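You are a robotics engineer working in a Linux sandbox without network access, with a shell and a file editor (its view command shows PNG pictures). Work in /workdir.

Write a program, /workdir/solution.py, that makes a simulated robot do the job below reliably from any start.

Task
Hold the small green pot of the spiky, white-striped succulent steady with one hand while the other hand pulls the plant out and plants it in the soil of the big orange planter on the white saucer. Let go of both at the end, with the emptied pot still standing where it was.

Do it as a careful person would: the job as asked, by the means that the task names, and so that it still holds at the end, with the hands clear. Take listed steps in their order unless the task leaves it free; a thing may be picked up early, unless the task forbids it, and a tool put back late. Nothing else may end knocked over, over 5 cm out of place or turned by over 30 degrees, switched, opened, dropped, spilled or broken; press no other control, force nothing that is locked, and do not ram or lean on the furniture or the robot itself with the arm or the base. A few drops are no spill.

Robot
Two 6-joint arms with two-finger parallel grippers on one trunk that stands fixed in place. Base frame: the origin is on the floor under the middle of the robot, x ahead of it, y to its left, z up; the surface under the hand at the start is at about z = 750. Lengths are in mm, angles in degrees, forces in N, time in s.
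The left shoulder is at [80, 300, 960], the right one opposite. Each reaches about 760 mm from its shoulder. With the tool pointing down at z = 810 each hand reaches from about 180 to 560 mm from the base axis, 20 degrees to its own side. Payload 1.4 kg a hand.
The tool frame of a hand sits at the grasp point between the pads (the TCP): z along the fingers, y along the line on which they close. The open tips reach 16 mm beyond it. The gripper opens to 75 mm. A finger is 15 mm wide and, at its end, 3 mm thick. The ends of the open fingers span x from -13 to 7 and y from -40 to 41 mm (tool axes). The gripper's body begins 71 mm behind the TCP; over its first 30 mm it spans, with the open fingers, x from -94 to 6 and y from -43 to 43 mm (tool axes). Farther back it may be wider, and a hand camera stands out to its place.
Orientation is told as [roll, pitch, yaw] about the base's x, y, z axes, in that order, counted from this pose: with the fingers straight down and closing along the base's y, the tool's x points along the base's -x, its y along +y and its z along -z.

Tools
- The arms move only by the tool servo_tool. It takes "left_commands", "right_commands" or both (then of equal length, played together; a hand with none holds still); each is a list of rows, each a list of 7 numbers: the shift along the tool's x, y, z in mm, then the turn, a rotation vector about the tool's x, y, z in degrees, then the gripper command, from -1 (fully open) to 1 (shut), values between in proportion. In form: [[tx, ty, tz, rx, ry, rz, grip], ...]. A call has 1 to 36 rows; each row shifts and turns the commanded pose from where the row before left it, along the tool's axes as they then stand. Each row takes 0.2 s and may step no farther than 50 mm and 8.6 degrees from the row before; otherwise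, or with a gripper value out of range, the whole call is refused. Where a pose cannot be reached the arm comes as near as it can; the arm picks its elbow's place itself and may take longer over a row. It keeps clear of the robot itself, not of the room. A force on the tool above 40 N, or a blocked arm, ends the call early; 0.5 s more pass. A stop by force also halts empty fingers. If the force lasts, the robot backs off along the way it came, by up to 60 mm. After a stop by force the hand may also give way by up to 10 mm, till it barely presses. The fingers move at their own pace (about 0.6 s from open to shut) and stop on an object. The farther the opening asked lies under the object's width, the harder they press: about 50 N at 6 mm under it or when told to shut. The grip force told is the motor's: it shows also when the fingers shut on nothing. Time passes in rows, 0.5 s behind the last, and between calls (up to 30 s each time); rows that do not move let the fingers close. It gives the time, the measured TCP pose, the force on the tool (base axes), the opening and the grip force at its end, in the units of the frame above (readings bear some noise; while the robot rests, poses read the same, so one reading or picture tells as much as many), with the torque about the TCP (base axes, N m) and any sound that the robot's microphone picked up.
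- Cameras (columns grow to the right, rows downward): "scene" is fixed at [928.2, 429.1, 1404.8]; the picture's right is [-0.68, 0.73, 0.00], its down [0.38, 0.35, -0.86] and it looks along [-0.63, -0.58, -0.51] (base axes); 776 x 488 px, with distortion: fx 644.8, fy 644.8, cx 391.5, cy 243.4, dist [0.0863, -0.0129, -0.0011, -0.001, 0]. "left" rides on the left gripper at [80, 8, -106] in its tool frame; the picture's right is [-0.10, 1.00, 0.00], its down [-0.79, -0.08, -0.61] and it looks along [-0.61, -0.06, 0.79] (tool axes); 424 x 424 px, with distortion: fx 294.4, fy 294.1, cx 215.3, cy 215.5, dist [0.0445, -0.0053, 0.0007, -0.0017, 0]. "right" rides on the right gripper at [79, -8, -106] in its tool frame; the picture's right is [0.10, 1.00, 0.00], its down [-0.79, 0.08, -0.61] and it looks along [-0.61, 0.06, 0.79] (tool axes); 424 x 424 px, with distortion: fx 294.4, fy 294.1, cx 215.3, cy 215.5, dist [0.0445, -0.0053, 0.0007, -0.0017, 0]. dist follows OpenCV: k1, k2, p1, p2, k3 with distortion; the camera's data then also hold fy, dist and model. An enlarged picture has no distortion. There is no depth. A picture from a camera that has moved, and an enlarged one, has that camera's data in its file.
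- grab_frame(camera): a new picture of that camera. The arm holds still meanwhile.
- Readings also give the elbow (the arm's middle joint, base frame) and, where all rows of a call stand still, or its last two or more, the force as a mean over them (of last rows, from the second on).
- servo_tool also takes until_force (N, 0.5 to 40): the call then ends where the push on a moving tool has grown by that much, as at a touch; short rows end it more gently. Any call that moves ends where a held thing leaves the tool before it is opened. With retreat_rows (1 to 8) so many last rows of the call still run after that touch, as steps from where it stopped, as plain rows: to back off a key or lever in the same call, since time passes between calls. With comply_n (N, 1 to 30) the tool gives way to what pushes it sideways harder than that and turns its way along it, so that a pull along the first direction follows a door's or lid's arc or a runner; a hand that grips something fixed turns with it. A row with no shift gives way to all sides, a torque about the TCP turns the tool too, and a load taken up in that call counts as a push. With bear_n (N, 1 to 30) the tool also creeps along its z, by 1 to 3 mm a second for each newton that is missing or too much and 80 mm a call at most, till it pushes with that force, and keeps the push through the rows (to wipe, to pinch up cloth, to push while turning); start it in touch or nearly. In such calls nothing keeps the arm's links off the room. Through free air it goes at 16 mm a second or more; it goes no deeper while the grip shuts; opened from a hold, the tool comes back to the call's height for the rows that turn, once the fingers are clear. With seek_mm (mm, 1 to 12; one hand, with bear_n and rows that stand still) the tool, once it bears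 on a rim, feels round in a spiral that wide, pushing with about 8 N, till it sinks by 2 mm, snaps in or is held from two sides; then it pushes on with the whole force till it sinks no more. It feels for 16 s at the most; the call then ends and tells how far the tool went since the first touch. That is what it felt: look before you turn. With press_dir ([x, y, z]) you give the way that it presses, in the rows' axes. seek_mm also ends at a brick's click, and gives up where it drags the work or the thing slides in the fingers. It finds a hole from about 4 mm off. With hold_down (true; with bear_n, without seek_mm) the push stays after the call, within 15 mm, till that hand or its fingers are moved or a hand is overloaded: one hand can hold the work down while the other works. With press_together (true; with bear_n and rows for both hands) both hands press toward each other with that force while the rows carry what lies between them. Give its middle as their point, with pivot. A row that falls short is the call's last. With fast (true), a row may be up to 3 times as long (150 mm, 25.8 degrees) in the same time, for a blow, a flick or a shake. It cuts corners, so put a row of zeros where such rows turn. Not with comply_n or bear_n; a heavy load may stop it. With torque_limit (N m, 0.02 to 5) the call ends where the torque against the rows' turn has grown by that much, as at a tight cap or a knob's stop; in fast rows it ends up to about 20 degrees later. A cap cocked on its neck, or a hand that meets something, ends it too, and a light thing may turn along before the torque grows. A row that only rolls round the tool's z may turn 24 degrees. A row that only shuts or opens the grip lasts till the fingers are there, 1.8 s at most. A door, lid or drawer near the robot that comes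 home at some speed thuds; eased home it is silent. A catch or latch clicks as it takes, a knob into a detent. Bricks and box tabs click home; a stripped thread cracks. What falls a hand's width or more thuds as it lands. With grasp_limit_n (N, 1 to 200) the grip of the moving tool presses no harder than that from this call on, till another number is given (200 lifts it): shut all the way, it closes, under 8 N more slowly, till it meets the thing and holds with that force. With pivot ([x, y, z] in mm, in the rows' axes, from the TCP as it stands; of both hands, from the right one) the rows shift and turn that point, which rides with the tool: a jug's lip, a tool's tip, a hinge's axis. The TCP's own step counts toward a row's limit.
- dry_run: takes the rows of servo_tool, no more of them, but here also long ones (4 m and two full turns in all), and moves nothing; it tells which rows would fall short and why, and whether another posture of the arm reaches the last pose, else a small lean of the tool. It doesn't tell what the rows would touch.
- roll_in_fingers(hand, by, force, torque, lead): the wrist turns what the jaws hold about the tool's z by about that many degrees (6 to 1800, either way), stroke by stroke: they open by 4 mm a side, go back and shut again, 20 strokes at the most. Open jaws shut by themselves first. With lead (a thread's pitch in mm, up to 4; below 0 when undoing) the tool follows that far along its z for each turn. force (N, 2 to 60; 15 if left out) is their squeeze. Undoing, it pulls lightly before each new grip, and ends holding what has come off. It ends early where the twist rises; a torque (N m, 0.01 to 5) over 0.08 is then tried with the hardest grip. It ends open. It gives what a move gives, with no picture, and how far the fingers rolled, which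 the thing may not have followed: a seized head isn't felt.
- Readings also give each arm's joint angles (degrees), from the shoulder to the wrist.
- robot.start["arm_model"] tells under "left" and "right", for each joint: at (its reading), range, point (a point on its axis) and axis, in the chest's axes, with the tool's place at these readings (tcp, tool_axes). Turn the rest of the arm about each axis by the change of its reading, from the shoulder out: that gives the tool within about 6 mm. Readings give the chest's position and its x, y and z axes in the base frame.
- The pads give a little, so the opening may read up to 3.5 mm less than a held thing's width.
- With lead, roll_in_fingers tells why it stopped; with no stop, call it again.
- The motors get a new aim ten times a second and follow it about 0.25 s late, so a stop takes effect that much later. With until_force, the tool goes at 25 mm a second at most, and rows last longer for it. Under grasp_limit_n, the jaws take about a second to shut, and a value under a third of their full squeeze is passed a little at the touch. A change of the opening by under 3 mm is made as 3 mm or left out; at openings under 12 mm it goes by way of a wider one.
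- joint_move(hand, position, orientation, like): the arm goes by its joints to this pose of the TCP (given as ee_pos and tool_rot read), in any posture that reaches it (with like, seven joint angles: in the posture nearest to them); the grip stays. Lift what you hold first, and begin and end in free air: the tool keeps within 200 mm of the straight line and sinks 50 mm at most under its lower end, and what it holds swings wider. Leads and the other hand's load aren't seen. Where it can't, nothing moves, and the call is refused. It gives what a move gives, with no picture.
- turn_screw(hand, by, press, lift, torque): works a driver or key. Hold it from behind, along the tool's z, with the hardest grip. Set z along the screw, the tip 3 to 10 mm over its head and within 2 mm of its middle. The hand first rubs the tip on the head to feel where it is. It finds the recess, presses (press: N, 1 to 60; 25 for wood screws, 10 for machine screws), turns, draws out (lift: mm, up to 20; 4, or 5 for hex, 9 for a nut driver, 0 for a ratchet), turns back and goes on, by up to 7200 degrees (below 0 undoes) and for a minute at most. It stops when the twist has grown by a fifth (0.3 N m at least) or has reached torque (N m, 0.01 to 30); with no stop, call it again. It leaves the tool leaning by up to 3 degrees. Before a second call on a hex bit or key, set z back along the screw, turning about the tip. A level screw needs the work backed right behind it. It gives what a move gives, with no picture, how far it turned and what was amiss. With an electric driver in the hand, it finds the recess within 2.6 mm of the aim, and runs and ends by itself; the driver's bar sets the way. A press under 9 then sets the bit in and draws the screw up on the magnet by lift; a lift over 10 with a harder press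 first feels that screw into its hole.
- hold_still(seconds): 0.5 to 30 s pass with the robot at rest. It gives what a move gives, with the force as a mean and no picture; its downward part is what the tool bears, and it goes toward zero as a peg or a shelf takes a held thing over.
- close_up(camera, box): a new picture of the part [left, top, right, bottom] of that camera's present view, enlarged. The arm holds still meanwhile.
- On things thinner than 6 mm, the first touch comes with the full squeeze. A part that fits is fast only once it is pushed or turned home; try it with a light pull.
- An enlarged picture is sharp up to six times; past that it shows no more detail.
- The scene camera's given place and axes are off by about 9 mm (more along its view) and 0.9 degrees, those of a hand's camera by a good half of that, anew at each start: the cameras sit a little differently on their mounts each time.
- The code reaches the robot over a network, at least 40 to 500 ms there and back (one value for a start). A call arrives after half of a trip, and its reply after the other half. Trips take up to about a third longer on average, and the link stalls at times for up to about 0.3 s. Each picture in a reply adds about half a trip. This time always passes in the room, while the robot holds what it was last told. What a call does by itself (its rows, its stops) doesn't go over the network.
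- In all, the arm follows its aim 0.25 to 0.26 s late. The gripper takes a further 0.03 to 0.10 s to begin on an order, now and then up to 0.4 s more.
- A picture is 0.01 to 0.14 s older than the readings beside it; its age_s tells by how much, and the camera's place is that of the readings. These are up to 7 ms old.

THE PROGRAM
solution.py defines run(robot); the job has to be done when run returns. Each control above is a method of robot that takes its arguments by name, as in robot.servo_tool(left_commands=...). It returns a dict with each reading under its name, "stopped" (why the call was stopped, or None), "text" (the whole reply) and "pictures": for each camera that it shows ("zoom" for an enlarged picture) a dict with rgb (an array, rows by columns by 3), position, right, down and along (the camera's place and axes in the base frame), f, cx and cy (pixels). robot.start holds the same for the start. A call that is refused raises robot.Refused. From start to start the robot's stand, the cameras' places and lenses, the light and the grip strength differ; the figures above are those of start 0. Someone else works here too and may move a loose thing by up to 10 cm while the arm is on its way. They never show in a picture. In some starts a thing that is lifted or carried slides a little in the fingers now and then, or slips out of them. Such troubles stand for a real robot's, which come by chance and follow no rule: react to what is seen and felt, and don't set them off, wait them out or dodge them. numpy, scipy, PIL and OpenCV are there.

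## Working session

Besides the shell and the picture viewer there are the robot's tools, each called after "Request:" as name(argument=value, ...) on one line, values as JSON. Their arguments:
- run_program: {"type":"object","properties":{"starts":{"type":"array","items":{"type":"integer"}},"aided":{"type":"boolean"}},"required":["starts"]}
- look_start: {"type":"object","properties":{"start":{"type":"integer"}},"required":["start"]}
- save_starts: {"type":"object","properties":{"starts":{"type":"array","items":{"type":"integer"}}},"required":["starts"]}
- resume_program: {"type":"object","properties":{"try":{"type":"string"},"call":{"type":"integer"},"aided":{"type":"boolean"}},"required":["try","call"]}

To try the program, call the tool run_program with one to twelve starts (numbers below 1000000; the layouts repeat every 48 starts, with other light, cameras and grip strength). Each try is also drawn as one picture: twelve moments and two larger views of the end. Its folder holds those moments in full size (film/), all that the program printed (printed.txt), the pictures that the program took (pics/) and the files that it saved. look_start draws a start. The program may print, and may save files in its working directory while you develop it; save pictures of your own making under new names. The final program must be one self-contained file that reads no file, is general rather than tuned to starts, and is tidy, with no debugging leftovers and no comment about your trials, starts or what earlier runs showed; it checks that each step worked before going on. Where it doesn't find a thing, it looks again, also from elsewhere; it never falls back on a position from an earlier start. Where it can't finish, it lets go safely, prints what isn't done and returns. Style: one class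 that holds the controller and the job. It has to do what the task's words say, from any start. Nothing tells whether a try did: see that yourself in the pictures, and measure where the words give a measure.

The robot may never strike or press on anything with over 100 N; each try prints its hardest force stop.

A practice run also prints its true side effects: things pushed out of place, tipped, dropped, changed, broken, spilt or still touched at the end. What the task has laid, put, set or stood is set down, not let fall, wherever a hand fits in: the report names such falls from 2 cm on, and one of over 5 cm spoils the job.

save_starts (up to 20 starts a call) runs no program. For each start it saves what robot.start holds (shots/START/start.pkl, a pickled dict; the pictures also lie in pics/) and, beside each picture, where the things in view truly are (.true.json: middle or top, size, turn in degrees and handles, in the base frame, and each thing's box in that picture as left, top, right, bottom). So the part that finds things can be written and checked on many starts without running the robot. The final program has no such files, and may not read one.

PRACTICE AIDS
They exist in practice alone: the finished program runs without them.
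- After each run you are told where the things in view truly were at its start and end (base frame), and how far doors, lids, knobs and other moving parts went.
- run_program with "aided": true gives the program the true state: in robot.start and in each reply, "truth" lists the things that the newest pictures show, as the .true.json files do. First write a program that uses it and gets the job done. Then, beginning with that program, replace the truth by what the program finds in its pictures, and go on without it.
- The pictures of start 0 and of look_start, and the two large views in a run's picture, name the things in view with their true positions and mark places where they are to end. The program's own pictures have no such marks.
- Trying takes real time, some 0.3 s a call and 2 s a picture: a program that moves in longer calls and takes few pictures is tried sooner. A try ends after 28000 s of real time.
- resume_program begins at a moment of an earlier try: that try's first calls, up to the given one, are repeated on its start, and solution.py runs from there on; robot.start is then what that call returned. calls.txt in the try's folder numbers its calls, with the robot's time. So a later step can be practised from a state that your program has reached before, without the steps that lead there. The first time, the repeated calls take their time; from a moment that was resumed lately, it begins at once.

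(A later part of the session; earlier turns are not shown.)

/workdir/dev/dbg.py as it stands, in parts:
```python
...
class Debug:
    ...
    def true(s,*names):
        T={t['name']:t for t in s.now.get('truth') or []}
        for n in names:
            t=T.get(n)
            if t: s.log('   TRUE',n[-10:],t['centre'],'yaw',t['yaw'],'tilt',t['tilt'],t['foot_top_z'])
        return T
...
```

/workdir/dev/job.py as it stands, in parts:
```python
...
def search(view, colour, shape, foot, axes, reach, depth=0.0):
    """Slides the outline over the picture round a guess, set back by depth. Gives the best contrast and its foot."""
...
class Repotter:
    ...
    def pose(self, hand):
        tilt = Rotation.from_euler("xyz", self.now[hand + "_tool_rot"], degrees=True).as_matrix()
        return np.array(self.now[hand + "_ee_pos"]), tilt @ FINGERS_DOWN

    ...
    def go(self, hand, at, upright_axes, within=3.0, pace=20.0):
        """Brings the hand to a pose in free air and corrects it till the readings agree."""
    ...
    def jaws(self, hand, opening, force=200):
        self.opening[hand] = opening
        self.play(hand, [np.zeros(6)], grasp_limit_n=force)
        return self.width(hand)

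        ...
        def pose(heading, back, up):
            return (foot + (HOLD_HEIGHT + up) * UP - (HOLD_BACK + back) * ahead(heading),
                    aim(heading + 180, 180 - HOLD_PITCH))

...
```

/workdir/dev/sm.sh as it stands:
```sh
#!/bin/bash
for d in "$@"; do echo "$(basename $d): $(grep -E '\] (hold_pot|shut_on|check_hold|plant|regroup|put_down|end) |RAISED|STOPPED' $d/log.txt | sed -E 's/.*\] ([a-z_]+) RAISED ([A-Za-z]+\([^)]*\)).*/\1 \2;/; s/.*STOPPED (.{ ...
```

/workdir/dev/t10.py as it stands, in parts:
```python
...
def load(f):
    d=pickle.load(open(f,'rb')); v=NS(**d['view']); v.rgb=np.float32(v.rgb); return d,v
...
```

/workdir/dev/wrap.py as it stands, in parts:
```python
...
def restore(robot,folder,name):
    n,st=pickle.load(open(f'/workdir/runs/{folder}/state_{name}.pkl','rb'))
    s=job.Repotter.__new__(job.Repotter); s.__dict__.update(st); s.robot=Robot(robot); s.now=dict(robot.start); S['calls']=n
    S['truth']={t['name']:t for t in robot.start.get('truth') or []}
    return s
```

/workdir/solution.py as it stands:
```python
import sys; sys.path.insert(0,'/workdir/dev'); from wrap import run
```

Request:
run_program(starts=[29,30,31,32,33,34,35,36], aided=true)

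```text
start 29: the program ran to its end; ended at 161 s after 96 calls; force stops 0; side effects: none; picture: runs/039_start29/film.png
truly, at the start (base frame, mm): zebra haworthia nursery pot middle [560.0, 100.0, 779.0], turned -90.0 degrees; zebra haworthia middle [560.0, 98.0, 806.0], turned -90.0 degrees; terracotta-coloured planter middle [565.0, -149.0, 815.0], turned -90.0 degrees; jade crassula middle [522.0, -101.0, 841.0], turned -90.0 degrees; white saucer middle [560.0, -150.0, 761.0], turned -90.0 degrees; metal scoop middle [745.0, 300.0, 771.0], turned 82.0 degrees; dusty empty nursery pot middle [784.0, -408.0, 773.0], turned -82.0 degrees; spoon middle [822.0, 300.0, 759.0], turned -84.0 degrees
truly, at the end (base frame, mm): zebra haworthia nursery pot middle [561.0, 97.0, 779.0], turned -89.0 degrees; zebra haworthia middle [583.0, -163.0, 853.0], turned -67.0 degrees; jade crassula middle [522.0, -101.0, 841.0], turned -92.0 degrees; terracotta-coloured planter middle [565.0, -149.0, 815.0], turned -90.0 degrees; white saucer middle [560.0, -150.0, 761.0], turned -90.0 degrees; metal scoop middle [745.0, 300.0, 771.0], turned 82.0 degrees; green echeveria middle [855.0, -181.0, 801.0], turned -89.0 degrees; green echeveria nursery pot middle [859.0, -179.0, 779.0], turned -89.0 degrees; spoon middle [822.0, 300.0, 759.0], turned -84.0 degrees
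truly, parts that move: plant mister trigger turns from 0 (shut) to 20 (open) degrees: -0 at the start, -0 to -0 on the way, -0 at the end
The succulent stands in the planter and its empty pot where it was.

start 30: the program ran to its end; ended at 188 s after 100 calls; force stops 0; side effects: none; picture: runs/039_start30/film.png
truly, at the start (base frame, mm): zebra haworthia nursery pot middle [610.0, 150.0, 779.0], turned -90.0 degrees; zebra haworthia middle [610.0, 148.0, 806.0], turned -90.0 degrees; terracotta-coloured planter middle [615.0, -99.0, 815.0], turned -90.0 degrees; jade crassula middle [572.0, -51.0, 841.0], turned -90.0 degrees; white saucer middle [610.0, -100.0, 761.0], turned -90.0 degrees; metal scoop middle [795.0, 350.0, 771.0], turned 82.0 degrees
truly, at the end (base frame, mm): zebra haworthia nursery pot middle [610.0, 146.0, 779.0], turned -87.0 degrees; zebra haworthia middle [632.0, -119.0, 853.0], turned -72.0 degrees; jade crassula middle [572.0, -51.0, 841.0], turned -91.0 degrees; terracotta-coloured planter middle [616.0, -99.0, 815.0], turned -90.0 degrees; white saucer middle [610.0, -100.0, 761.0], turned -90.0 degrees; metal scoop middle [795.0, 350.0, 771.0], turned 82.0 degrees; dusty empty nursery pot middle [834.0, -358.0, 773.0], turned -82.0 degrees; green echeveria middle [905.0, -131.0, 801.0], turned -89.0 degrees; green echeveria nursery pot middle [909.0, -129.0, 779.0], turned -89.0 degrees
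truly, parts that move: plant mister trigger turns from 0 (shut) to 20 (open) degrees: -0 at the start, -0 to -0 on the way, -0 at the end
The succulent stands in the planter and its empty pot where it was.

start 31: the program ran to its end; ended at 177 s after 95 calls; force stops 0; side effects: none; picture: runs/039_start31/film.png
truly, at the start (base frame, mm): zebra haworthia nursery pot middle [510.0, 150.0, 779.0], turned -90.0 degrees; zebra haworthia middle [510.0, 148.0, 806.0], turned -90.0 degrees; terracotta-coloured planter middle [515.0, -99.0, 815.0], turned -90.0 degrees; white saucer middle [510.0, -100.0, 761.0], turned -90.0 degrees; jade crassula middle [472.0, -51.0, 841.0], turned -90.0 degrees; metal scoop middle [695.0, 350.0, 771.0], turned 82.0 degrees; spoon middle [772.0, 350.0, 759.0], turned -84.0 degrees; potting mix tub middle [775.0, 135.0, 785.0], turned -90.0 degrees
truly, at the end (base frame, mm): zebra haworthia nursery pot middle [509.0, 147.0, 779.0], turned -87.0 degrees; zebra haworthia middle [535.0, -111.0, 852.0], turned -72.0 degrees; jade crassula middle [472.0, -50.0, 841.0], turned -93.0 degrees; terracotta-coloured planter middle [515.0, -99.0, 815.0], turned -90.0 degrees; white saucer middle [510.0, -100.0, 761.0], turned -90.0 degrees; metal scoop middle [695.0, 350.0, 771.0], turned 82.0 degrees; spoon middle [772.0, 350.0, 759.0], turned -84.0 degrees; green echeveria middle [805.0, -131.0, 801.0], turned -89.0 degrees; potting mix tub middle [775.0, 135.0, 785.0], turned -90.0 degrees; green echeveria nursery pot middle [809.0, -129.0, 779.0], turned -89.0 degrees; plant mister trigger middle [865.0, 411.0, 930.0], turned to -0.0 degrees (shut 0.0, open 20.0)
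truly, parts that move: plant mister trigger turns from 0 (shut) to 20 (open) degrees: -0 at the start, -0 to -0 on the way, -0 at the end
The succulent stands in the planter and its empty pot where it was.

start 32: the program ran to its end; ended at 183 s after 97 calls; force stops 0; side effects: none; picture: runs/039_start32/film.png
truly, at the start (base frame, mm): zebra haworthia nursery pot middle [610.0, 100.0, 779.0], turned -90.0 degrees; zebra haworthia middle [610.0, 98.0, 806.0], turned -90.0 degrees; jade crassula middle [572.0, -101.0, 841.0], turned -90.0 degrees; terracotta-coloured planter middle [615.0, -149.0, 815.0], turned -90.0 degrees; white saucer middle [610.0, -150.0, 761.0], turned -90.0 degrees; metal scoop middle [795.0, 300.0, 771.0], turned 82.0 degrees
truly, at the end (base frame, mm): zebra haworthia nursery pot middle [613.0, 98.0, 779.0], turned -89.0 degrees; zebra haworthia middle [629.0, -163.0, 852.0], turned -64.0 degrees; jade crassula middle [571.0, -100.0, 841.0], turned -91.0 degrees; terracotta-coloured planter middle [614.0, -148.0, 815.0], turned -90.0 degrees; white saucer middle [610.0, -150.0, 761.0], turned -90.0 degrees; metal scoop middle [795.0, 300.0, 771.0], turned 82.0 degrees; green echeveria middle [905.0, -181.0, 801.0], turned -89.0 degrees; green echeveria nursery pot middle [909.0, -179.0, 779.0], turned -89.0 degrees
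truly, parts that move: plant mister trigger turns from 0 (shut) to 20 (open) degrees: -0 at the start, -0 to -0 on the way, -0 at the end
The succulent stands in the planter and its empty pot where it was.

start 33: the program ran to its end; ended at 185 s after 118 calls; force stops 0; side effects: none; picture: runs/039_start33/film.png
truly, at the start (base frame, mm): zebra haworthia nursery pot middle [510.0, 100.0, 779.0], turned -90.0 degrees; zebra haworthia middle [510.0, 98.0, 806.0], turned -90.0 degrees; terracotta-coloured planter middle [515.0, -149.0, 815.0], turned -90.0 degrees; jade crassula middle [472.0, -101.0, 841.0], turned -90.0 degrees; white saucer middle [510.0, -150.0, 761.0], turned -90.0 degrees; metal scoop middle [695.0, 300.0, 771.0], turned 82.0 degrees; dusty empty nursery pot middle [734.0, -408.0, 773.0], turned -82.0 degrees; spoon middle [772.0, 300.0, 759.0], turned -84.0 degrees; green echeveria nursery pot middle [809.0, -179.0, 779.0], turned -89.0 degrees; watering jug middle [735.0, 585.0, 822.0], turned 110.0 degrees
truly, at the end (base frame, mm): zebra haworthia nursery pot middle [511.0, 97.0, 779.0], turned -89.0 degrees; zebra haworthia middle [530.0, -165.0, 852.0], turned -74.0 degrees; jade crassula middle [471.0, -100.0, 841.0], turned -92.0 degrees; terracotta-coloured planter middle [514.0, -148.0, 815.0], turned -90.0 degrees; white saucer middle [510.0, -150.0, 761.0], turned -90.0 degrees; metal scoop middle [695.0, 300.0, 771.0], turned 82.0 degrees; spoon middle [772.0, 300.0, 759.0], turned -84.0 degrees; green echeveria middle [805.0, -181.0, 801.0], turned -89.0 degrees; green echeveria nursery pot middle [809.0, -179.0, 779.0], turned -89.0 degrees; watering jug middle [735.0, 585.0, 822.0],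 turned 110.0 degrees; potting mix tub middle [775.0, 85.0, 785.0], turned -90.0 degrees; plant mister trigger middle [865.0, 361.0, 930.0], turned to -0.0 degrees (shut 0.0, open 20.0)
truly, parts that move: plant mister trigger turns from 0 (shut) to 20 (open) degrees: -0 at the start, -0 to -0 on the way, -0 at the end
Trying again: the right hand stopped in row 1 (right hand): the held thing left the tool.
The succulent stands in the planter and its empty pot where it was.

start 34: the program ran to its end; ended at 168 s after 96 calls; force stops 0; side effects: none; picture: runs/039_start34/film.png
truly, at the start (base frame, mm): zebra haworthia nursery pot middle [560.0, 100.0, 779.0], turned -90.0 degrees; zebra haworthia middle [560.0, 98.0, 806.0], turned -90.0 degrees; terracotta-coloured planter middle [565.0, -149.0, 815.0], turned -90.0 degrees; jade crassula middle [522.0, -101.0, 841.0], turned -90.0 degrees; white saucer middle [560.0, -150.0, 761.0], turned -90.0 degrees; metal scoop middle [745.0, 300.0, 771.0], turned 82.0 degrees; dusty empty nursery pot middle [784.0, -408.0, 773.0], turned -82.0 degrees; spoon middle [822.0, 300.0, 759.0], turned -84.0 degrees
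truly, at the end (base frame, mm): zebra haworthia nursery pot middle [561.0, 96.0, 779.0], turned -90.0 degrees; zebra haworthia middle [578.0, -167.0, 855.0], turned -74.0 degrees; jade crassula middle [520.0, -99.0, 841.0], turned -91.0 degrees; terracotta-coloured planter middle [563.0, -148.0, 815.0], turned -89.0 degrees; white saucer middle [560.0, -150.0, 761.0], turned -90.0 degrees; metal scoop middle [745.0, 300.0, 771.0], turned 82.0 degrees; dusty empty nursery pot middle [784.0, -408.0, 773.0], turned -82.0 degrees; green echeveria middle [855.0, -181.0, 801.0], turned -89.0 degrees; green echeveria nursery pot middle [859.0, -179.0, 779.0], turned -89.0 degrees; spoon middle [822.0, 300.0, 759.0], turned -84.0 degrees; empty nursery pot middle [816.0, -495.0, 779.0], turned -63.0 degrees
truly, parts that move: plant mister trigger turns from 0 (shut) to 20 (open) degrees: -0 at the start, -0 to -0 on the way, -0 at the end
The succulent stands in the planter and its empty pot where it was.

start 35: the program ran to its end; ended at 164 s after 94 calls; force stops 0; side effects: none; picture: runs/039_start35/film.png
truly, at the start (base frame, mm): zebra haworthia nursery pot middle [610.0, 100.0, 779.0], turned -90.0 degrees; zebra haworthia middle [610.0, 98.0, 806.0], turned -90.0 degrees; jade crassula middle [572.0, -101.0, 841.0], turned -90.0 degrees; terracotta-coloured planter middle [615.0, -149.0, 815.0], turned -90.0 degrees; white saucer middle [610.0, -150.0, 761.0], turned -90.0 degrees; metal scoop middle [795.0, 300.0, 771.0], turned 82.0 degrees
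truly, at the end (base frame, mm): zebra haworthia nursery pot middle [616.0, 96.0, 779.0], turned -88.0 degrees; zebra haworthia middle [632.0, -162.0, 852.0], turned -61.0 degrees; jade crassula middle [577.0, -97.0, 841.0], turned -87.0 degrees; terracotta-coloured planter middle [623.0, -143.0, 815.0], turned -89.0 degrees; white saucer middle [621.0, -149.0, 761.0], turned -80.0 degrees; metal scoop middle [795.0, 300.0, 771.0], turned 82.0 degrees; green echeveria middle [905.0, -181.0, 801.0], turned -89.0 degrees; green echeveria nursery pot middle [909.0, -179.0, 779.0], turned -89.0 degrees
truly, parts that move: plant mister trigger turns from 0 (shut) to 20 (open) degrees: -0 at the start, -0 to -0 on the way, -0 at the end
The succulent stands in the planter and its empty pot where it was.

start 36: the program ran to its end; ended at 156 s after 91 calls; force stops 0; side effects: none; picture: runs/039_start36/film.png
truly, at the start (base frame, mm): zebra haworthia nursery pot middle [510.0, 100.0, 779.0], turned -90.0 degrees; zebra haworthia middle [510.0, 98.0, 806.0], turned -90.0 degrees; terracotta-coloured planter middle [515.0, -149.0, 815.0], turned -90.0 degrees; jade crassula middle [472.0, -101.0, 841.0], turned -90.0 degrees; white saucer middle [510.0, -150.0, 761.0], turned -90.0 degrees; metal scoop middle [695.0, 300.0, 771.0], turned 82.0 degrees; dusty empty nursery pot middle [734.0, -408.0, 773.0], turned -82.0 degrees; spoon middle [772.0, 300.0, 759.0], turned -84.0 degrees; green echeveria middle [805.0, -181.0, 801.0], turned -89.0 degrees; green echeveria nursery pot middle [809.0, -179.0, 779.0], turned -89.0 degrees; watering jug middle [735.0, 585.0, 822.0], turned 110.0 degrees; potting mix tub middle [775.0, 85.0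, 785.0], turned -90.0 degrees
truly, at the end (base frame, mm): zebra haworthia nursery pot middle [514.0, 97.0, 779.0], turned -92.0 degrees; zebra haworthia middle [534.0, -164.0, 854.0], turned -70.0 degrees; jade crassula middle [472.0, -100.0, 841.0], turned -92.0 degrees; terracotta-coloured planter middle [515.0, -149.0, 815.0], turned -90.0 degrees; white saucer middle [510.0, -150.0, 761.0], turned -90.0 degrees; metal scoop middle [695.0, 300.0, 771.0], turned 82.0 degrees; spoon middle [772.0, 300.0, 759.0], turned -84.0 degrees; green echeveria middle [805.0, -181.0, 801.0], turned -89.0 degrees; green echeveria nursery pot middle [809.0, -179.0, 779.0], turned -89.0 degrees; potting mix tub middle [775.0, 85.0, 785.0], turned -90.0 degrees; watering jug middle [735.0, 585.0, 822.0], turned 110.0 degrees; plant mister trigger middle [865.0, 361.0, 930.0], turned to -0.0 degrees (shut 0.0, open 20.0)
truly, parts that move: plant mister trigger turns from 0 (shut) to 20 (open) degrees: -0 at the start, -0 to -0 on the way, -0 at the end
The succulent stands in the planter and its empty pot where it was.
```

```bash
cd /workdir; bash dev/sm.sh runs/039*
```

```text
039_start29: hold_pot 75.00 t1 z753; shut_on 57.00 25 t3 z753; check_hold 56.80 25 t3 z957; plant 56.80 25 t8 z784; end t10 z793; 
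039_start30: hold_pot 75.00 t1 z753; shut_on 57.10 19 t2 z752; check_hold 57.10 19 t3 z955; plant 57.00 19 t13 z784; end t19 z789; 
039_start31: hold_pot 75.00 t1 z753; shut_on 57.30 25 t1 z753; check_hold 55.70 25 t5 z932; measure Trouble("the right hand doesn't see the orange planter"); plant 55.50 25 t7 z782; end t8 z793; 
039_start32: hold_pot 74.60 t1 z753; shut_on 57.30 25 t1 z753; check_hold 57.00 25 t3 z939; plant 57.00 25 t8 z787; end t9 z793; 
039_start33: hold_pot 75.00 t1 z753; shut_on 56.60 25 t2 z753; STOP stopped in row 1 (right hand): the held thing left; pull_out Trouble('the right hand stopped in row 1 (right hand); regroup 74.80 t1 z755; shut_on 56.80 25 t3 z752; check_hold 56.80 25 t3 z953; plant 55.20 25 t11 z783; end t12 z791; 
039_start34: hold_pot 75.00 t1 z753; shut_on 56.90 25 t2 z753; check_hold 55.60 25 t4 z952; plant 54.70 25 t7 z791; end t9 z797; 
039_start35: hold_pot 75.00 t1 z753; shut_on 56.30 16 t2 z753; check_hold 56.30 16 t2 z972; measure Trouble("the right hand doesn't see the orange planter"); plant 52.90 16 t35 z786; end t57 z787; 
039_start36: hold_pot 75.00 t0 z753; shut_on 56.10 25 t3 z752; check_hold 56.10 25 t2 z943; plant 55.50 25 t9 z785; end t7 z796; 
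```

```bash
cd /workdir; cat > dev/pm.sh <<'E'
#!/bin/bash
# moves of the planting
d=/workdir/runs/$1; a=$(grep -m1 'check_planter' $d/log.txt | sed -E 's/.*#([0-9]+)\].*/\1/'); b=$(grep -E '\] (release_plant|end) ' $d/log.txt | head -1 | sed -E 's/.*#([0-9]+)\].*/\1/')
awk -v a=${a:-0} -v b=$b '{n=$2; gsub(/[#\]]/,"",n); if(n+0>a+1 && n+0<=b-2) print}' $d/moves.txt | sed -E 's/^\[[0-9]+ //; s/ q \[[^]]*\]//; s/\| pot [^|]*//; s/\| jade.*planter (\[[^]]*\]).*/ P\1/; s/  +/ /g; s/, / /g; s/\[ /[/g; s/ \]/]/g; s/\| plant//'
E
for s in 35 30 29; do echo == $s; grep -E 'survey_planter|check_hold' runs/039_start$s/log.txt | cut -c1-90; bash dev/pm.sh 039_start$s; done
```

```text
== 35
[29 #22] survey_planter -> None [ 628.4 -150.2  735.4] [  9.4 -10.3  -0. ] 59.76 pot [610,
[95 #64] check_hold -> None 56.30 16 [-0.3 -0.  -7.2] R[-1.3 -0.  -0.4] pot [613, 97, 780]
#68] r 10 p [640.2 -152.5 967.7] c-p [1. -2.1 -3.6] rot [0.2 -0.2 0.3] F [4.7 0.6 0.8] w 56.3  [627 -168 952] y-70 t4 z896 P[615 -149 815]
#69] r 1 p [640.1 -153.2 963.2] c-p [1.5 -3. -1.8] rot [0.2 -0.6 0.1] F [5.9 0.7 1.1] w 56.3  [627 -168 947] y-69 t4 z891 P[615 -149 815]
#70] r 5 p [640.5 -151.4 916.2] c-p [0.7 -3.2 -4.1] rot [0.1 -0.1 -0.1] F [-5.1 -1.3 1.4] w 56.3  [628 -168 901] y-69 t4 z845 P[615 -149 815]
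#71] r 1 p [641.4 -153.1 914.3] c-p [0.4 -3.9 -5.2] rot [0.1 0.2 -0.1] F [2.6 -0.1 1.6] w 56.3  [629 -169 899] y-69 t4 z842 P[615 -149 815]
#73] r 21 p [639.4 -147.9 899.7] c-p [0.6 -2.6 -2.6] rot [-0. 0.3 0.1] F [-9.8 -0.1 0.5] w 56.3  [629 -160 886] y-69 t9 z827 P[615 -149 815]
#75] r 21 p [638.5 -146.3 887.1] c-p [0.9 -1.8 -2.] rot [0. 0.1 0.5] F [-8.9 1. 0.4] w 55.9  [633 -155 877] y-69 t18 z813 P[615 -149 815]
#77] r 23 p [640. -146.4 875.4] c-p [-0.6 -1.7 -2.3] rot [-0.3 0.5 0.8] F [-8.2 -0.1 2.5] w 55.4  [638 -153 869] y-69 t25 z803 P[615 -149 815]
#78] r 23 p [639.8 -144.5 864.9] c-p [-0.5 -3.2 -3.8] rot [-0.2 0. 0.4] F [-6.8 0.5 1.4] w 54.1  [640 -153 860] y-72 t28 z793 P[616 -148 815]
#79] r 21 p [642.4 -146.1 855.1] c-p [-2.8 -2.6 -6.] rot [-0.3 0.6 0.4] F [-8.4 -0.4 1.6] w 53.0  [646 -154 855] y-72 t36 z787 P[626 -146 815]
#80] r 21 p [644.7 -147. 854.1] c-p [-6.6 -1.5 -8.4] rot [-0.3 2.1 0.7] F [-7. 0.6 2.8] w 52.9  [648 -157 854] y-73 t35 z786 P[628 -148 815]
#81] r 3 p [645.3 -145.4 855.3] c-p [-0.6 -1.6 -1.2] rot [-0.1 -0.2 -0.1] F [-5.8 -0.5 2.] w 52.9  [648 -157 854] y-74 t35 z787 P[628 -148 815]
#82] r 1 p [648.6 -146.7 858.1] c-p [-3.9 -0.3 -4.] rot [-0. 0.8 0.2] F [-0.6 -1.9 1.7] w 74.8  [634 -162 854] y-63 t52 z788 P[623 -143 815]
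#83] r 6 p [648.1 -146.9 867.7] c-p [0.5 0.2 15.4] rot [0.1 -0.8 0.4] F [4.9 0.2 -2.8] w 74.8  [633 -162 853] y-62 t54 z788 P[623 -143 815]
#84] r 2 p [648.1 -146.4 878.7] c-p [0.5 -0.3 15.9] rot [0.1 -1.2 0.4] F [-3.8 0.6 -2.3] w 74.8  [633 -163 852] y-61 t56 z787 P[623 -143 815]
== 30
[33 #22] survey_planter -> None [624.5 -97.9 748.1] [  8.1 -11.5  -0. ] 54.71 pot [610, 15
[109 #69] check_hold -> None 57.10 19 [ 2.3 -0.  -5.4] R[-0.4  0.1 -0.3] pot [611, 147, 77
#73] r 8 p [634.3 -104.2 982.8] c-p [1.6 -0.3 -3.3] rot [0.1 -0.4 0.4] F [1.1 0.3 1.7] w 57.1  [628 -119 957] y-73 t4 z901 P[615 -99 815]
#74] r 6 p [635.6 -104.1 931.3] c-p [0.3 -0.4 -3.8] rot [0.1 -0.3 0.4] F [0.6 0.9 1.6] w 57.0  [629 -120 906] y-73 t4 z850 P[615 -99 815]
#75] r 1 p [635.2 -103.9 927.8] c-p [0.8 -1. -3.1] rot [0. -0.2 0.4] F [0.9 0.6 0.9] w 57.0  [628 -119 902] y-73 t4 z846 P[615 -99 815]
#77] r 23 p [633.6 -100.5 913.] c-p [1.1 -0.7 -0.3] rot [-0.3 0.3 0.4] F [-10.2 -0.1 -0.4] w 57.0  [627 -116 888] y-73 t4 z831 P[615 -99 815]
#79] r 22 p [636.5 -102.8 904.1] c-p [-0.5 -1.5 -3.4] rot [-0.2 0.6 0.2] F [-2.7 0.7 -0.7] w 57.0  [631 -118 879] y-72 t5 z822 P[615 -99 815]
#81] r 21 p [637.3 -103.1 894.6] c-p [-1.3 -1.2 -5.9] rot [-0.3 1.3 0.2] F [-10.8 -1.1 1.6] w 57.0  [632 -118 870] y-72 t7 z812 P[615 -99 815]
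#83] r 21 p [637. -103.5 884.3] c-p [-1. -0.8 -7.6] rot [-0.5 1.6 0.3] F [-5.5 -0.5 2.8] w 57.0  [633 -117 861] y-72 t9 z801 P[615 -99 815]
#84] r 21 p [638.2 -103.3 875.2] c-p [-2.3 -0.8 -10.5] rot [-0.5 2.2 0.2] F [-10. -1.3 2.8] w 57.0  [636 -116 852] y-72 t11 z792 P[615 -99 815]
#85] r 21 p [639. -102.3 869.] c-p [-3.2 -1.4 -12.6] rot [-0.6 2.1 0.1] F [-6.4 -0.6 1.8] w 57.0  [637 -115 847] y-72 t12 z785 P[615 -99 815]
#86] r 21 p [639.5 -102.3 867.3] c-p [-3.7 -1.6 -13.] rot [-0.7 2.5 -0.] F [-5.3 -1.1 2.3] w 57.0  [638 -115 845] y-72 t13 z784 P[616 -99 815]
#87] r 3 p [640.1 -102. 869.1] c-p [-0.6 -0.3 -1.8] rot [-0.4 0.5 0.1] F [3.2 1.1 1.] w 57.0  [639 -114 846] y-72 t13 z785 P[616 -99 815]
#88] r 1 p [639.5 -101.6 868.2] c-p [-0. -0.7 -0.9] rot [-0.2 0.5 -0.] F [3.3 0.3 0.8] w 75.0  [635 -118 853] y-72 t16 z790 P[616 -99 815]
#89] r 6 p [635.9 -102.1 877.6] c-p [3.6 0.5 15.6] rot [0.1 -1.2 -0.1] F [-0.1 0.9 -2.5] w 75.0  [633 -118 853] y-72 t18 z790 P[616 -99 815]
#90] r 2 p [637.4 -102.5 889.1] c-p [3.4 0.8 15.8] rot [0.2 -1.1 0.] F [2.5 0.1 -2.9] w 75.0  [633 -118 853] y-72 t18 z790 P[616 -99 815]
== 29
[26 #21] survey_planter -> None [ 570.1 -148.5  749.4] [  9.8 -10.   -0. ] 61.54 pot [560,
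[89 #66] check_hold -> None 56.80 25 [-0.1 -0.  -5. ] R[-0.1 -0.2 -0. ] pot [561, 97, 781]
#70] r 8 p [579.8 -154.5 980.3] c-p [2.3 -0.1 -2.] rot [0.2 -0. 0.5] F [4. 0.3 1.4] w 56.8  [576 -166 954] y-68 t3 z899 P[565 -149 815]
#71] r 6 p [581.3 -154.5 928.8] c-p [0.8 -0.1 -2.5] rot [0.2 0. 0.6] F [-0.6 -0.5 1.2] w 56.8  [578 -166 903] y-68 t3 z848 P[565 -149 815]
#73] r 22 p [580.4 -153.3 915.1] c-p [1.3 -0.5 -0.8] rot [-0. 0.1 0.4] F [-7.6 1.9 -0.5] w 56.8  [577 -165 889] y-68 t4 z833 P[565 -149 815]
#75] r 21 p [581.9 -151.9 905.5] c-p [-0.2 -1.7 -3.2] rot [-0.3 0.8 0.2] F [-6.1 -0.1 0.3] w 56.8  [579 -164 880] y-68 t4 z824 P[565 -149 815]
#77] r 21 p [583.4 -150.9 896.5] c-p [-1.7 -2.7 -6.2] rot [-0.1 1.1 0.2] F [-7.1 -0.1 1.6] w 56.8  [581 -163 870] y-68 t4 z815 P[565 -149 815]
#79] r 24 p [584.1 -151.1 888.] c-p [-2.4 -2.5 -9.7] rot [-0.1 1.5 -0.] F [-7.3 0.2 0.8] w 56.8  [582 -162 862] y-68 t4 z806 P[565 -149 815]
#80] r 22 p [585.2 -149.8 879.1] c-p [-3.6 -3.5 -12.8] rot [-0.3 2.1 0.1] F [-6.2 0.5 1.5] w 56.8  [584 -161 853] y-68 t5 z796 P[565 -149 815]
#81] r 21 p [585.8 -150.5 870.] c-p [-4.1 -3.2 -14.8] rot [-0.7 2.6 0.] F [-6.5 1.3 2.8] w 56.8  [585 -161 845] y-68 t7 z787 P[565 -149 815]
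#82] r 23 p [585.9 -150.4 867.7] c-p [-4.6 -3.2 -14.4] rot [-0.5 2.6 -0.] F [-7. -0.1 2.5] w 56.8  [586 -160 843] y-68 t8 z784 P[565 -149 815]
#83] r 4 p [586.5 -148.8 869.8] c-p [-0.6 -1.6 -2.1] rot [-0.2 0.3 -0.1] F [0.9 0.5 -0.1] w 56.8  [587 -160 845] y-68 t9 z786 P[565 -149 815]
#84] r 1 p [587.2 -149.5 869.9] c-p [-1.3 -0.9 -2.2] rot [-0.2 0.5 -0.1] F [1.7 -0.1 0.] w 74.8  [584 -163 853] y-67 t10 z793 P[565 -149 815]
#85] r 6 p [585.7 -150.2 886.1] c-p [1.5 0.7 8.8] rot [0.2 -0.5 0.2] F [5.7 0.3 -3.8] w 74.8  [584 -163 853] y-67 t10 z793 P[565 -149 815]
#86] r 1 p [585.3 -149.5 891.7] c-p [1.8 0.2 9.8] rot [0.3 -0.8 0.2] F [-1.2 0.1 -2.8] w 74.8  [583 -163 853] y-67 t10 z793 P[565 -149 815]
```

View /workdir/runs/039_start35/film.png

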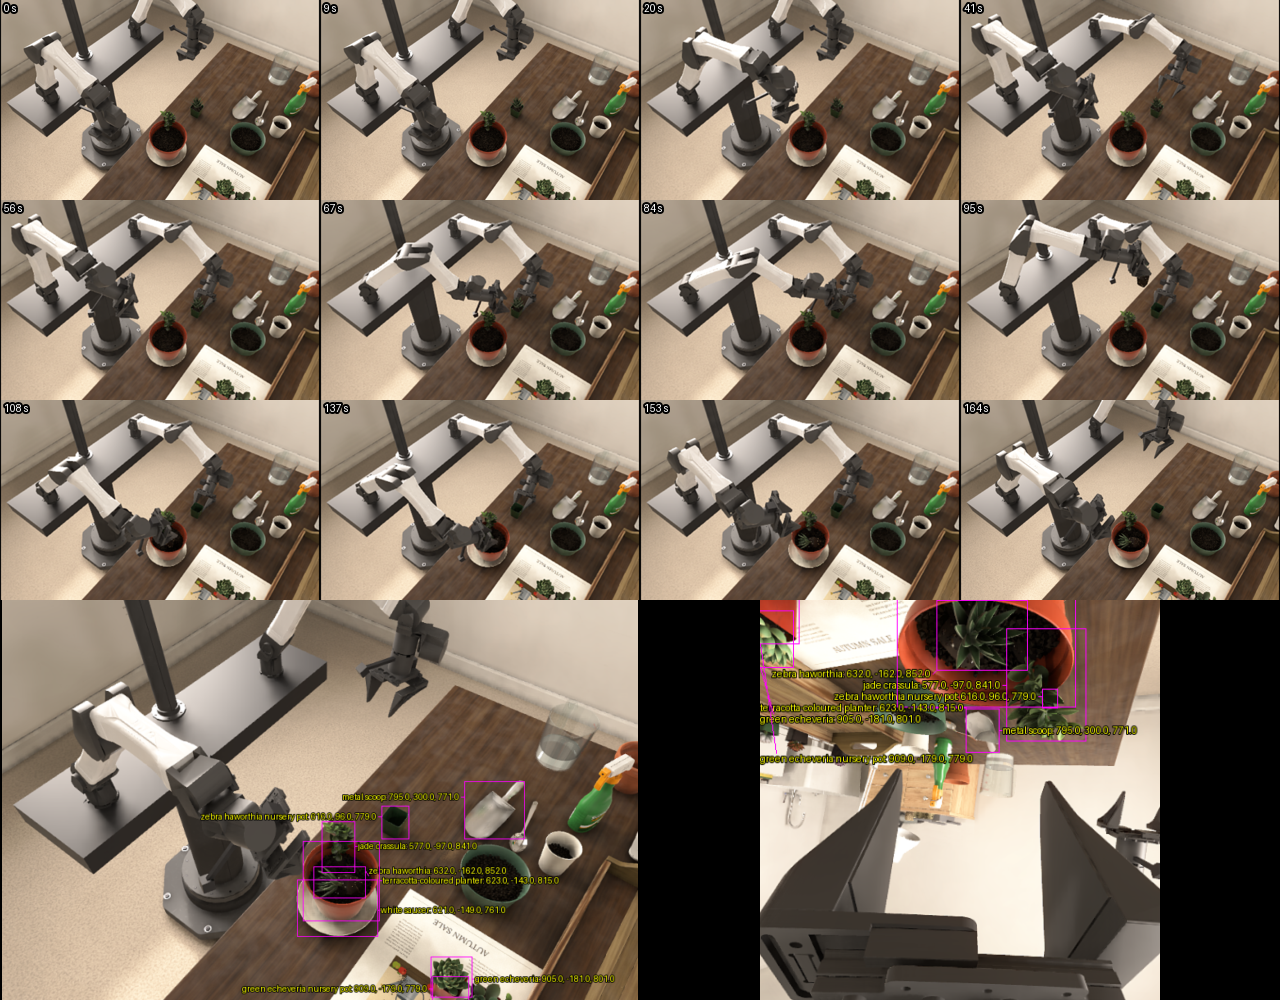

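```bash
cd /workdir; for d in runs/03[0-4]_*; do echo -n "$(basename $d): "; grep -E '\] (plant|end|release_plant) ' $d/log.txt | sed -E 's/.*\] ([a-z_]+) .*plant \[[^]]*\] y[-0-9]+ (t[0-9]+ z[0-9]+).*/\1 \2/' | tr '\n' ' '; grep -m1 shut_on $d/log.txt | cut -d' ' -f6,7; done; cat dev/exp10.py; grep -E '^GRIP_HEADING|GRIP_FORCE' dev/job_v2.py dev/job_v3.py | head; python3 - <<'E'
import json,glob
t=json.load(open(sorted(glob.glob('/workdir/shots/35/pics/*scene.true.json'))[0]))
for x in (t if isinstance(t,list) else t.get('things',t)):
    if 'zebra' in x['name'] or 'terracotta' in x['name'] or 'jade' in x['name']: print(x)
E
```

```text
030_start17: plant t4 z787 release_plant t6 z792 end t6 z793 030_start18: plant t4 z778 release_plant t5 z787 end t5 z787 030_start19: plant t1 z852 end t1 z852 030_start20: end t0 z753 030_start21: plant t4 z786 release_plant t6 z791 end t6 z792 030_start22: plant t2 z787 release_plant t5 z792 end t5 z792 030_start23: plant t5 z788 release_plant t7 z795 end t8 z795 030_start24: plant t2 z787 release_plant t6 z796 end t6 z796 030_start25: plant t5 z787 release_plant t7 z794 end t7 z794 030_start26: plant t5 z787 release_plant t6 z795 end t6 z795 030_start27: plant t6 z788 release_plant t9 z795 end t10 z795 030_start28: plant t14 z788 release_plant t14 z794 end t14 z794 031_start10: pot t4 z788 release_plant t7 z795 end t7 z795 56.60 25
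031_start19: pot t11 z788 release_plant t11 z794 end t12 z793 57.30 22
031_start20: pot t4 z788 release_plant t4 z798 end t4 z798 56.60 25
031_start28: pot t15 z792 release_plant t19 z798 end t20 z797 56.80 25
032_start28: pot t4 z790 033_start28: pot t12 z790 034_start28: pot t5 z789 import wrap as W,job,numpy as np
from job import *
def run(robot):
    P=eval(open('/workdir/dev/params.txt').read())
    s=W.restore(robot,P['folder'],'check_planter'); print(P)
    job.TWIST=P.get('twist',15)
    try:
        if 'force' in P: s.jaws('right',0,P['force'])
        s.plant()
    except Trouble as t: print(t)
    s.follow("right", [s.pose("right")], 5); s.jaws("right", OPEN); s.jaws("right", OPEN)
dev/job_v2.py:GRIP_HEADING, GRIP_HEIGHT, GRIP_PAST, GRIP_FORCE = 40.0, 88.0, 5.0, 25.0
dev/job_v2.py:        if not 44 < self.jaws("right", 0, GRIP_FORCE) < 68:
dev/job_v3.py:GRIP_HEADING, GRIP_HEIGHT, GRIP_PAST, GRIP_FORCE = 40.0, 88.0, 5.0, 25.0
dev/job_v3.py:        if not 44 < self.jaws("right", 0, GRIP_FORCE) < 68:
{'name': 'zebra haworthia nursery pot', 'centre': [610.0, 100.0, 779.0], 'size': [51.0, 51.0, 58.0], 'yaw': -90.0, 'tilt': 0, 'foot_top_z': [750.0, 808.0], 'box': [461, 251, 495, 288]}
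{'name': 'zebra haworthia', 'centre': [610.0, 98.0, 806.0], 'size': [63.0, 61.0, 106.0], 'yaw': -90.0, 'tilt': 0, 'foot_top_z': [753.0, 859.0], 'box': [461, 235, 494, 274]}
{'name': 'jade crassula', 'centre': [572.0, -101.0, 841.0], 'size': [82.0, 85.0, 167.0], 'yaw': -90.0, 'tilt': 0, 'foot_top_z': [757.0, 925.0], 'box': [387, 270, 427, 331]}
{'name': 'terracotta-coloured planter', 'centre': [615.0, -149.0, 815.0], 'size': [155.0, 155.0, 121.0], 'yaw': -90.0, 'tilt': 0, 'foot_top_z': [754.0, 875.0], 'box': [361, 293, 454, 392]}
```

```bash
cd /workdir; cat > dev/ps.py <<'E'
"""planting summary: tilt by round, shift of the plant in the hand (forward, side, up)"""
import sys,glob,re,numpy as np,os
def vec(s): return np.array([float(x) for x in s.replace(',',' ').split()])
for d in [d for a in sys.argv[1:] for d in sorted(glob.glob('/workdir/runs/'+a))]:
    rows=[]
    for l in open(d+'/moves.txt'):
        m=re.search(r'\] r (\d+) p \[([^\]]*)\] c-p \[([^\]]*)\].* w ([\d.]+) .*\| plant \[([^\]]*)\] y(\S+) t(\d+) z(\d+).*planter \[([^\]]*)\]',l)
        if m: rows.append((int(m[1]),vec(m[2]),vec(m[3]),float(m[4]),vec(m[5]),int(m[7]),int(m[8]),vec(m[9])))
    ins=[i for i,r in enumerate(rows) if r[3]<68 and r[6]<862 and np.hypot(*(r[4]-r[7])[:2])<60]
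    if not ins: continue
    a=[i for i in ins if rows[i][6]>=838]; a=a[-1] if a else ins[0]; b=ins[-1]
    h=np.radians(58); sh=(rows[b][4]-rows[b][1])-(rows[a][4]-rows[a][1])
    print(os.path.basename(d).replace('start','s'),'t',*[rows[i][5] for i in range(a,b)],'| end t%d z%d'%rows[-1][5:7],'zmin',min(rows[i][6] for i in ins),
      'f/s/u %+.0f %+.0f %+.0f'%(sh[0]*np.cos(h)+sh[1]*np.sin(h),-sh[0]*np.sin(h)+sh[1]*np.cos(h),sh[2]),'w %.1f>%.1f'%(rows[a][3],rows[b][3]),'dz %.0f'%(rows[a][1][2]-rows[a][6]),'off',(rows[a][4]-rows[a][7])[:2].astype(int),(rows[-1][4]-rows[-1][7])[:2].astype(int),'P',(rows[-1][7]-rows[a][7])[:2].astype(int))
E
python3 dev/ps.py '03*'
```

```text
030_s17 t 2 3 3 3 3 3 4 4 4 | end t6 z792 zmin 787 f/s/u +1 -1 -0 w 56.6>56.6 dz 89 off [ 12 -18] [ 17 -16] P [0 0]
030_s18 t 4 4 4 4 4 4 4 3 4 4 | end t5 z787 zmin 778 f/s/u +2 -3 +1 w 55.8>55.4 dz 95 off [ 14 -18] [ 17 -14] P [-2  1]
030_s19 t | end t1 z852 zmin 852 f/s/u +0 +0 +0 w 57.7>57.7 dz 92 off [ 10 -15] [ 10 -15] P [0 0]
030_s21 t 1 1 2 2 2 2 3 4 4 | end t6 z791 zmin 786 f/s/u -0 -2 +0 w 57.7>57.7 dz 81 off [ 12 -12] [ 17 -16] P [0 0]
030_s22 t 1 1 2 2 1 2 2 2 2 2 | end t5 z792 zmin 787 f/s/u +1 -0 -0 w 57.2>57.2 dz 92 off [  9 -17] [ 13 -17] P [-1  0]
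030_s23 t 1 1 1 2 2 3 3 3 5 | end t7 z795 zmin 788 f/s/u -1 -7 +2 w 56.8>54.5 dz 93 off [ 10 -16] [ 12 -18] P [-3  3]
030_s24 t 2 2 2 2 2 2 3 2 2 | end t6 z796 zmin 787 f/s/u +1 -0 -1 w 56.2>56.1 dz 94 off [ 11 -19] [ 13 -17] P [-1  1]
030_s25 t 2 2 2 2 3 3 5 5 5 | end t7 z794 zmin 787 f/s/u -2 -5 +2 w 57.4>54.3 dz 74 off [ 20 -11] [ 22 -10] P [0 0]
030_s26 t 4 4 4 4 4 4 4 4 4 5 | end t6 z795 zmin 787 f/s/u -0 -3 -1 w 55.6>55.4 dz 88 off [ 13 -23] [ 20 -19] P [ 0 -1]
030_s27 t 3 3 3 4 4 6 6 6 6 | end t9 z795 zmin 788 f/s/u -2 -6 +3 w 55.9>54.7 dz 86 off [ 15 -21] [ 21 -18] P [ 0 -1]
030_s28 t 2 2 2 4 4 8 11 11 14 | end t14 z794 zmin 788 f/s/u -2 -13 +9 w 57.1>52.2 dz 88 off [ 10 -16] [ 15 -17] P [-2  2]
031_s10 t 4 4 4 4 4 5 5 4 | end t7 z795 zmin 788 f/s/u -2 -3 +0 w 56.4>55.0 dz 82 off [ 12 -16] [ 13 -17] P [0 0]
031_s19 t 3 3 5 6 6 9 11 11 | end t12 z793 zmin 788 f/s/u +4 -4 +3 w 56.2>54.6 dz 97 off [ 10 -16] [ 17 -15] P [0 0]
031_s20 t 4 3 3 4 3 3 4 4 | end t4 z798 zmin 788 f/s/u +1 -2 +0 w 55.4>55.0 dz 86 off [ 11 -20] [ 16 -18] P [0 0]
031_s28 t 1 5 8 11 12 15 15 15 | end t20 z797 zmin 792 f/s/u +4 -11 +9 w 54.8>52.2 dz 84 off [  8 -20] [ 16 -15] P [-1  1]
032_s28 t 1 1 1 2 2 1 4 4 | end t10 z805 zmin 790 f/s/u +1 -4 +1 w 54.8>54.5 dz 85 off [ 11 -19] [ 10 -21] P [0 1]
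033_s28 t 2 2 3 3 6 8 9 12 | end t12 z799 zmin 790 f/s/u +3 -11 +8 w 55.7>52.5 dz 86 off [  8 -18] [ 14 -17] P [-4  3]
034_s28 t 2 2 2 2 2 2 2 5 | end t3 z799 zmin 789 f/s/u -0 -6 +4 w 56.0>53.9 dz 86 off [  9 -18] [ 15 -17] P [-3  3]
038_s10 t 4 5 6 6 6 8 15 17 | end t16 z791 zmin 783 f/s/u -4 +11 +14 w 58.0>53.1 dz 83 off [14  6] [21  4] P [6 0]
039_s29 t 3 4 4 4 4 5 7 8 | end t10 z793 zmin 784 f/s/u +2 -3 +1 w 56.8>56.8 dz 81 off [ 13 -17] [ 18 -14] P [0 0]
039_s30 t 4 4 5 7 9 11 12 13 | end t19 z789 zmin 784 f/s/u +6 -4 +3 w 57.0>57.0 dz 82 off [ 13 -20] [ 16 -20] P [1 0]
039_s31 t 7 7 7 8 7 8 8 7 7 | end t8 z793 zmin 782 f/s/u +1 -2 -1 w 55.7>55.5 dz 107 off [ 14 -19] [ 20 -12] P [0 0]
039_s32 t 2 2 2 3 4 5 7 8 | end t9 z793 zmin 786 f/s/u +2 -3 +1 w 57.0>57.0 dz 95 off [ 11 -18] [ 15 -15] P [-1  1]
039_s33 t 5 5 5 6 6 7 9 11 | end t12 z791 zmin 783 f/s/u +3 -1 +2 w 56.8>55.2 dz 83 off [ 15 -19] [ 16 -17] P [-1  1]
039_s34 t 5 5 5 5 5 7 7 7 | end t9 z797 zmin 791 f/s/u -0 -4 +3 w 55.6>54.6 dz 90 off [ 11 -20] [ 15 -19] P [-2  1]
039_s35 t 4 9 18 25 28 36 35 | end t57 z787 zmin 786 f/s/u +12 -11 +14 w 56.3>52.9 dz 72 off [ 14 -20] [  9 -19] P [8 6]
039_s36 t 4 3 3 3 4 5 7 9 | end t7 z796 zmin 785 f/s/u +4 -3 +3 w 56.1>55.5 dz 88 off [ 11 -20] [ 19 -15] P [0 0]
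```

```bash
cd /workdir; ls dev; grep -n 'hold_pot\|shut_on' runs/039_start29/log.txt | cut -c1-60; cat > dev/exp13.py <<'E'
import wrap as W,job,numpy as np
from job import *
def run(robot):
    s=W.restore(robot,'039_start29','shut_on')
    at,axes=s.pose('right'); up=s.lean['right'].T@axes; mid=at+up@s.held.middle
    for past,xs in ((5,(-14,-10,-7,-4,0,4,7,10,14,18)),(20,(-10,-5,0,5,10,15,20)),(-5,(-7,0,7))):
        out=[]
        for x in xs:
            s.jaws('right',70)
            s.go('right',mid-up@np.array([-x,0,-past]),up,1.2,8)
            w=s.jaws('right',0,8); q=up.T@(mid-s.pose('right')[0])
            out.append(f'({q[0]:.0f},{q[2]:.0f}){w:.1f}')
        print(past,*out)
E
echo "import sys; sys.path.insert(0,'/workdir/dev'); from exp13 import run" > solution.py
```

```text
__pycache__
a.png
cam.py
core.py
dbg.py
ed.py
exp1.py
exp10.py
exp11.py
exp12.py
exp2.py
exp3.py
exp4.py
exp5.py
exp6.py
exp7.py
exp8.py
exp9.py
folder.txt
g2.py
geo.py
jerr.py
job.py
job_v1.py
job_v2.py
job_v3.py
kin.py
lg.sh
lib.py
m0.png
mont.py
ms.py
mv.sh
params.txt
pm.sh
potfit.py
ps.py
rl.sh
sheet.py
sm.sh
t1.py
t10.py
t11.py
t12.py
t13.py
t14.py
t15.py
t16.py
t2.py
t3.py
t4.py
t5.py
t6.py
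t7.py
t8.py
t9.py
t_mouth.py
t_mouth2.py
t_res.py
tab.py
tmp
wrap.py
39:[55 #41] hold_pot -> None 75.00 pot [561, 99, 780] y-89 t
56:[75 #57] shut_on -> None 57.00 25 [ 0.8 -0.  -4.5] R[-0.1
```

Request:
resume_program(try="039_start29", call=57, aided=true)

```text
start 29: the program ran to its end; ended at 225 s after 134 calls; force stops 0; side effects: pot spare is still touched; haworthia is still touched; picture: runs/040_start29/film.png
truly, at the start (base frame, mm): zebra haworthia nursery pot middle [560.0, 100.0, 779.0], turned -90.0 degrees; zebra haworthia middle [560.0, 98.0, 806.0], turned -90.0 degrees; terracotta-coloured planter middle [565.0, -149.0, 815.0], turned -90.0 degrees; jade crassula middle [522.0, -101.0, 841.0], turned -90.0 degrees; white saucer middle [560.0, -150.0, 761.0], turned -90.0 degrees; metal scoop middle [745.0, 300.0, 771.0], turned 82.0 degrees; dusty empty nursery pot middle [784.0, -408.0, 773.0], turned -82.0 degrees; spoon middle [822.0, 300.0, 759.0], turned -84.0 degrees
truly, at the end (base frame, mm): zebra haworthia nursery pot middle [563.0, 101.0, 779.0], turned -89.0 degrees; zebra haworthia middle [563.0, 97.0, 807.0], turned -88.0 degrees; jade crassula middle [522.0, -101.0, 841.0], turned -90.0 degrees; terracotta-coloured planter middle [565.0, -149.0, 815.0], turned -90.0 degrees; metal scoop middle [745.0, 300.0, 771.0], turned 82.0 degrees; white saucer middle [560.0, -150.0, 761.0], turned -90.0 degrees; potting mix tub middle [825.0, 85.0, 785.0], turned -90.0 degrees; spoon middle [822.0, 300.0, 759.0], turned -84.0 degrees; gravel cup middle [915.0, 230.0, 793.0], turned -90.0 degrees; green echeveria nursery pot middle [859.0, -179.0, 779.0], turned -89.0 degrees
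5 (16,-5)51.8 (12,-6)54.7 (9,-7)56.4 (5,-6)56.8 (1,-6)57.0 (-3,-6)57.0 (-7,-6)57.0 (-11,-5)57.0 (-14,-6)57.0 (-16,-6)57.0
20 (9,-19)56.6 (8,-23)56.6 (-1,-20)55.9 (-5,-22)55.7 (-8,-21)55.7 (-15,-21)55.9 (-18,-23)55.7
-5 (7,6)58.9 (1,4)58.7 (-7,4)59.1
```

```bash
cd /workdir; cat > dev/exp13.py <<'E'
import wrap as W,job,numpy as np
from job import *
def run(robot):
    s=W.restore(robot,'039_start29','shut_on')
    at,axes=s.pose('right'); up=s.lean['right'].T@axes; mid=at+up@s.held.middle
    for qs in ([(-2,z) for z in (24,20,16,12,8,4,1,-2,-5,-9,-13)],[(x,6) for x in (12,8,4,0,-5,-10,-14,-18,-22)],[(x,-10) for x in (-15,-20,-25,-30)],[(x,0) for x in (-10,-15,-20)]):
        out=[]
        for x,z in qs:
            s.jaws('right',70)
            s.go('right',mid-up@np.array([x,0,z]),up,1.2,8)
            w=s.jaws('right',0,8); q=up.T@(mid-s.pose('right')[0])
            out.append(f'({q[0]:.0f},{q[2]:.0f}){w:.1f}')
        print(*out)
    for x,z in ((-2,6),(-2,-5)):
        s.jaws('right',70)
        s.go('right',mid-up@np.array([x,0,z]),up,1.2,8)
        print(x,z,[(s.jaws('right',0,f),s.now['right_grip_force']) for f in (8,15,30,45,200)])
E
```

```text
(no output)
```

Request:
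resume_program(try="039_start29", call=57, aided=true)

```text
start 29: the program ran to its end; ended at 290 s after 190 calls; force stops 0; side effects: pot spare is still touched; haworthia is still touched; picture: runs/041_start29/film.png
truly, at the start (base frame, mm): zebra haworthia nursery pot middle [560.0, 100.0, 779.0], turned -90.0 degrees; zebra haworthia middle [560.0, 98.0, 806.0], turned -90.0 degrees; terracotta-coloured planter middle [565.0, -149.0, 815.0], turned -90.0 degrees; jade crassula middle [522.0, -101.0, 841.0], turned -90.0 degrees; white saucer middle [560.0, -150.0, 761.0], turned -90.0 degrees; metal scoop middle [745.0, 300.0, 771.0], turned 82.0 degrees; dusty empty nursery pot middle [784.0, -408.0, 773.0], turned -82.0 degrees; spoon middle [822.0, 300.0, 759.0], turned -84.0 degrees
truly, at the end (base frame, mm): zebra haworthia nursery pot middle [561.0, 98.0, 779.0], turned -89.0 degrees; zebra haworthia middle [561.0, 95.0, 807.0], turned -89.0 degrees; jade crassula middle [522.0, -101.0, 841.0], turned -90.0 degrees; metal scoop middle [745.0, 300.0, 771.0], turned 82.0 degrees; terracotta-coloured planter middle [565.0, -149.0, 815.0], turned -90.0 degrees; potting mix tub middle [825.0, 85.0, 785.0], turned -90.0 degrees; white saucer middle [560.0, -150.0, 761.0], turned -90.0 degrees; spoon middle [822.0, 300.0, 759.0], turned -84.0 degrees; gravel cup middle [915.0, 230.0, 793.0], turned -90.0 degrees
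(-2,25)60.5 (-2,20)59.8 (-1,16)60.0 (0,12)59.3 (-0,8)58.9 (-2,3)58.2 (-1,1)58.2 (-1,-3)57.5 (-1,-4)57.5 (-1,-10)56.6 (-1,-13)56.1
(14,6)54.3 (9,6)57.7 (2,5)58.2 (-0,5)58.4 (-4,5)58.4 (-10,4)58.4 (-13,5)58.4 (-18,5)58.4 (-21,4)58.4
(-14,-11)56.6 (-19,-13)56.4 (-21,-12)56.4 (-23,-12)63.0
(-11,1)58.0 (-19,-0)58.0 (-19,-1)58.0
-2 6 [(58.9, 9.4), (58.9, 9.2), (58.4, 25.8), (58.2, 42.9), (58.2, 54.3)]
-2 -5 [(57.3, 6.5), (57.0, 15.3), (56.8, 26.7), (56.8, 43.1), (56.6, 54.5)]
```

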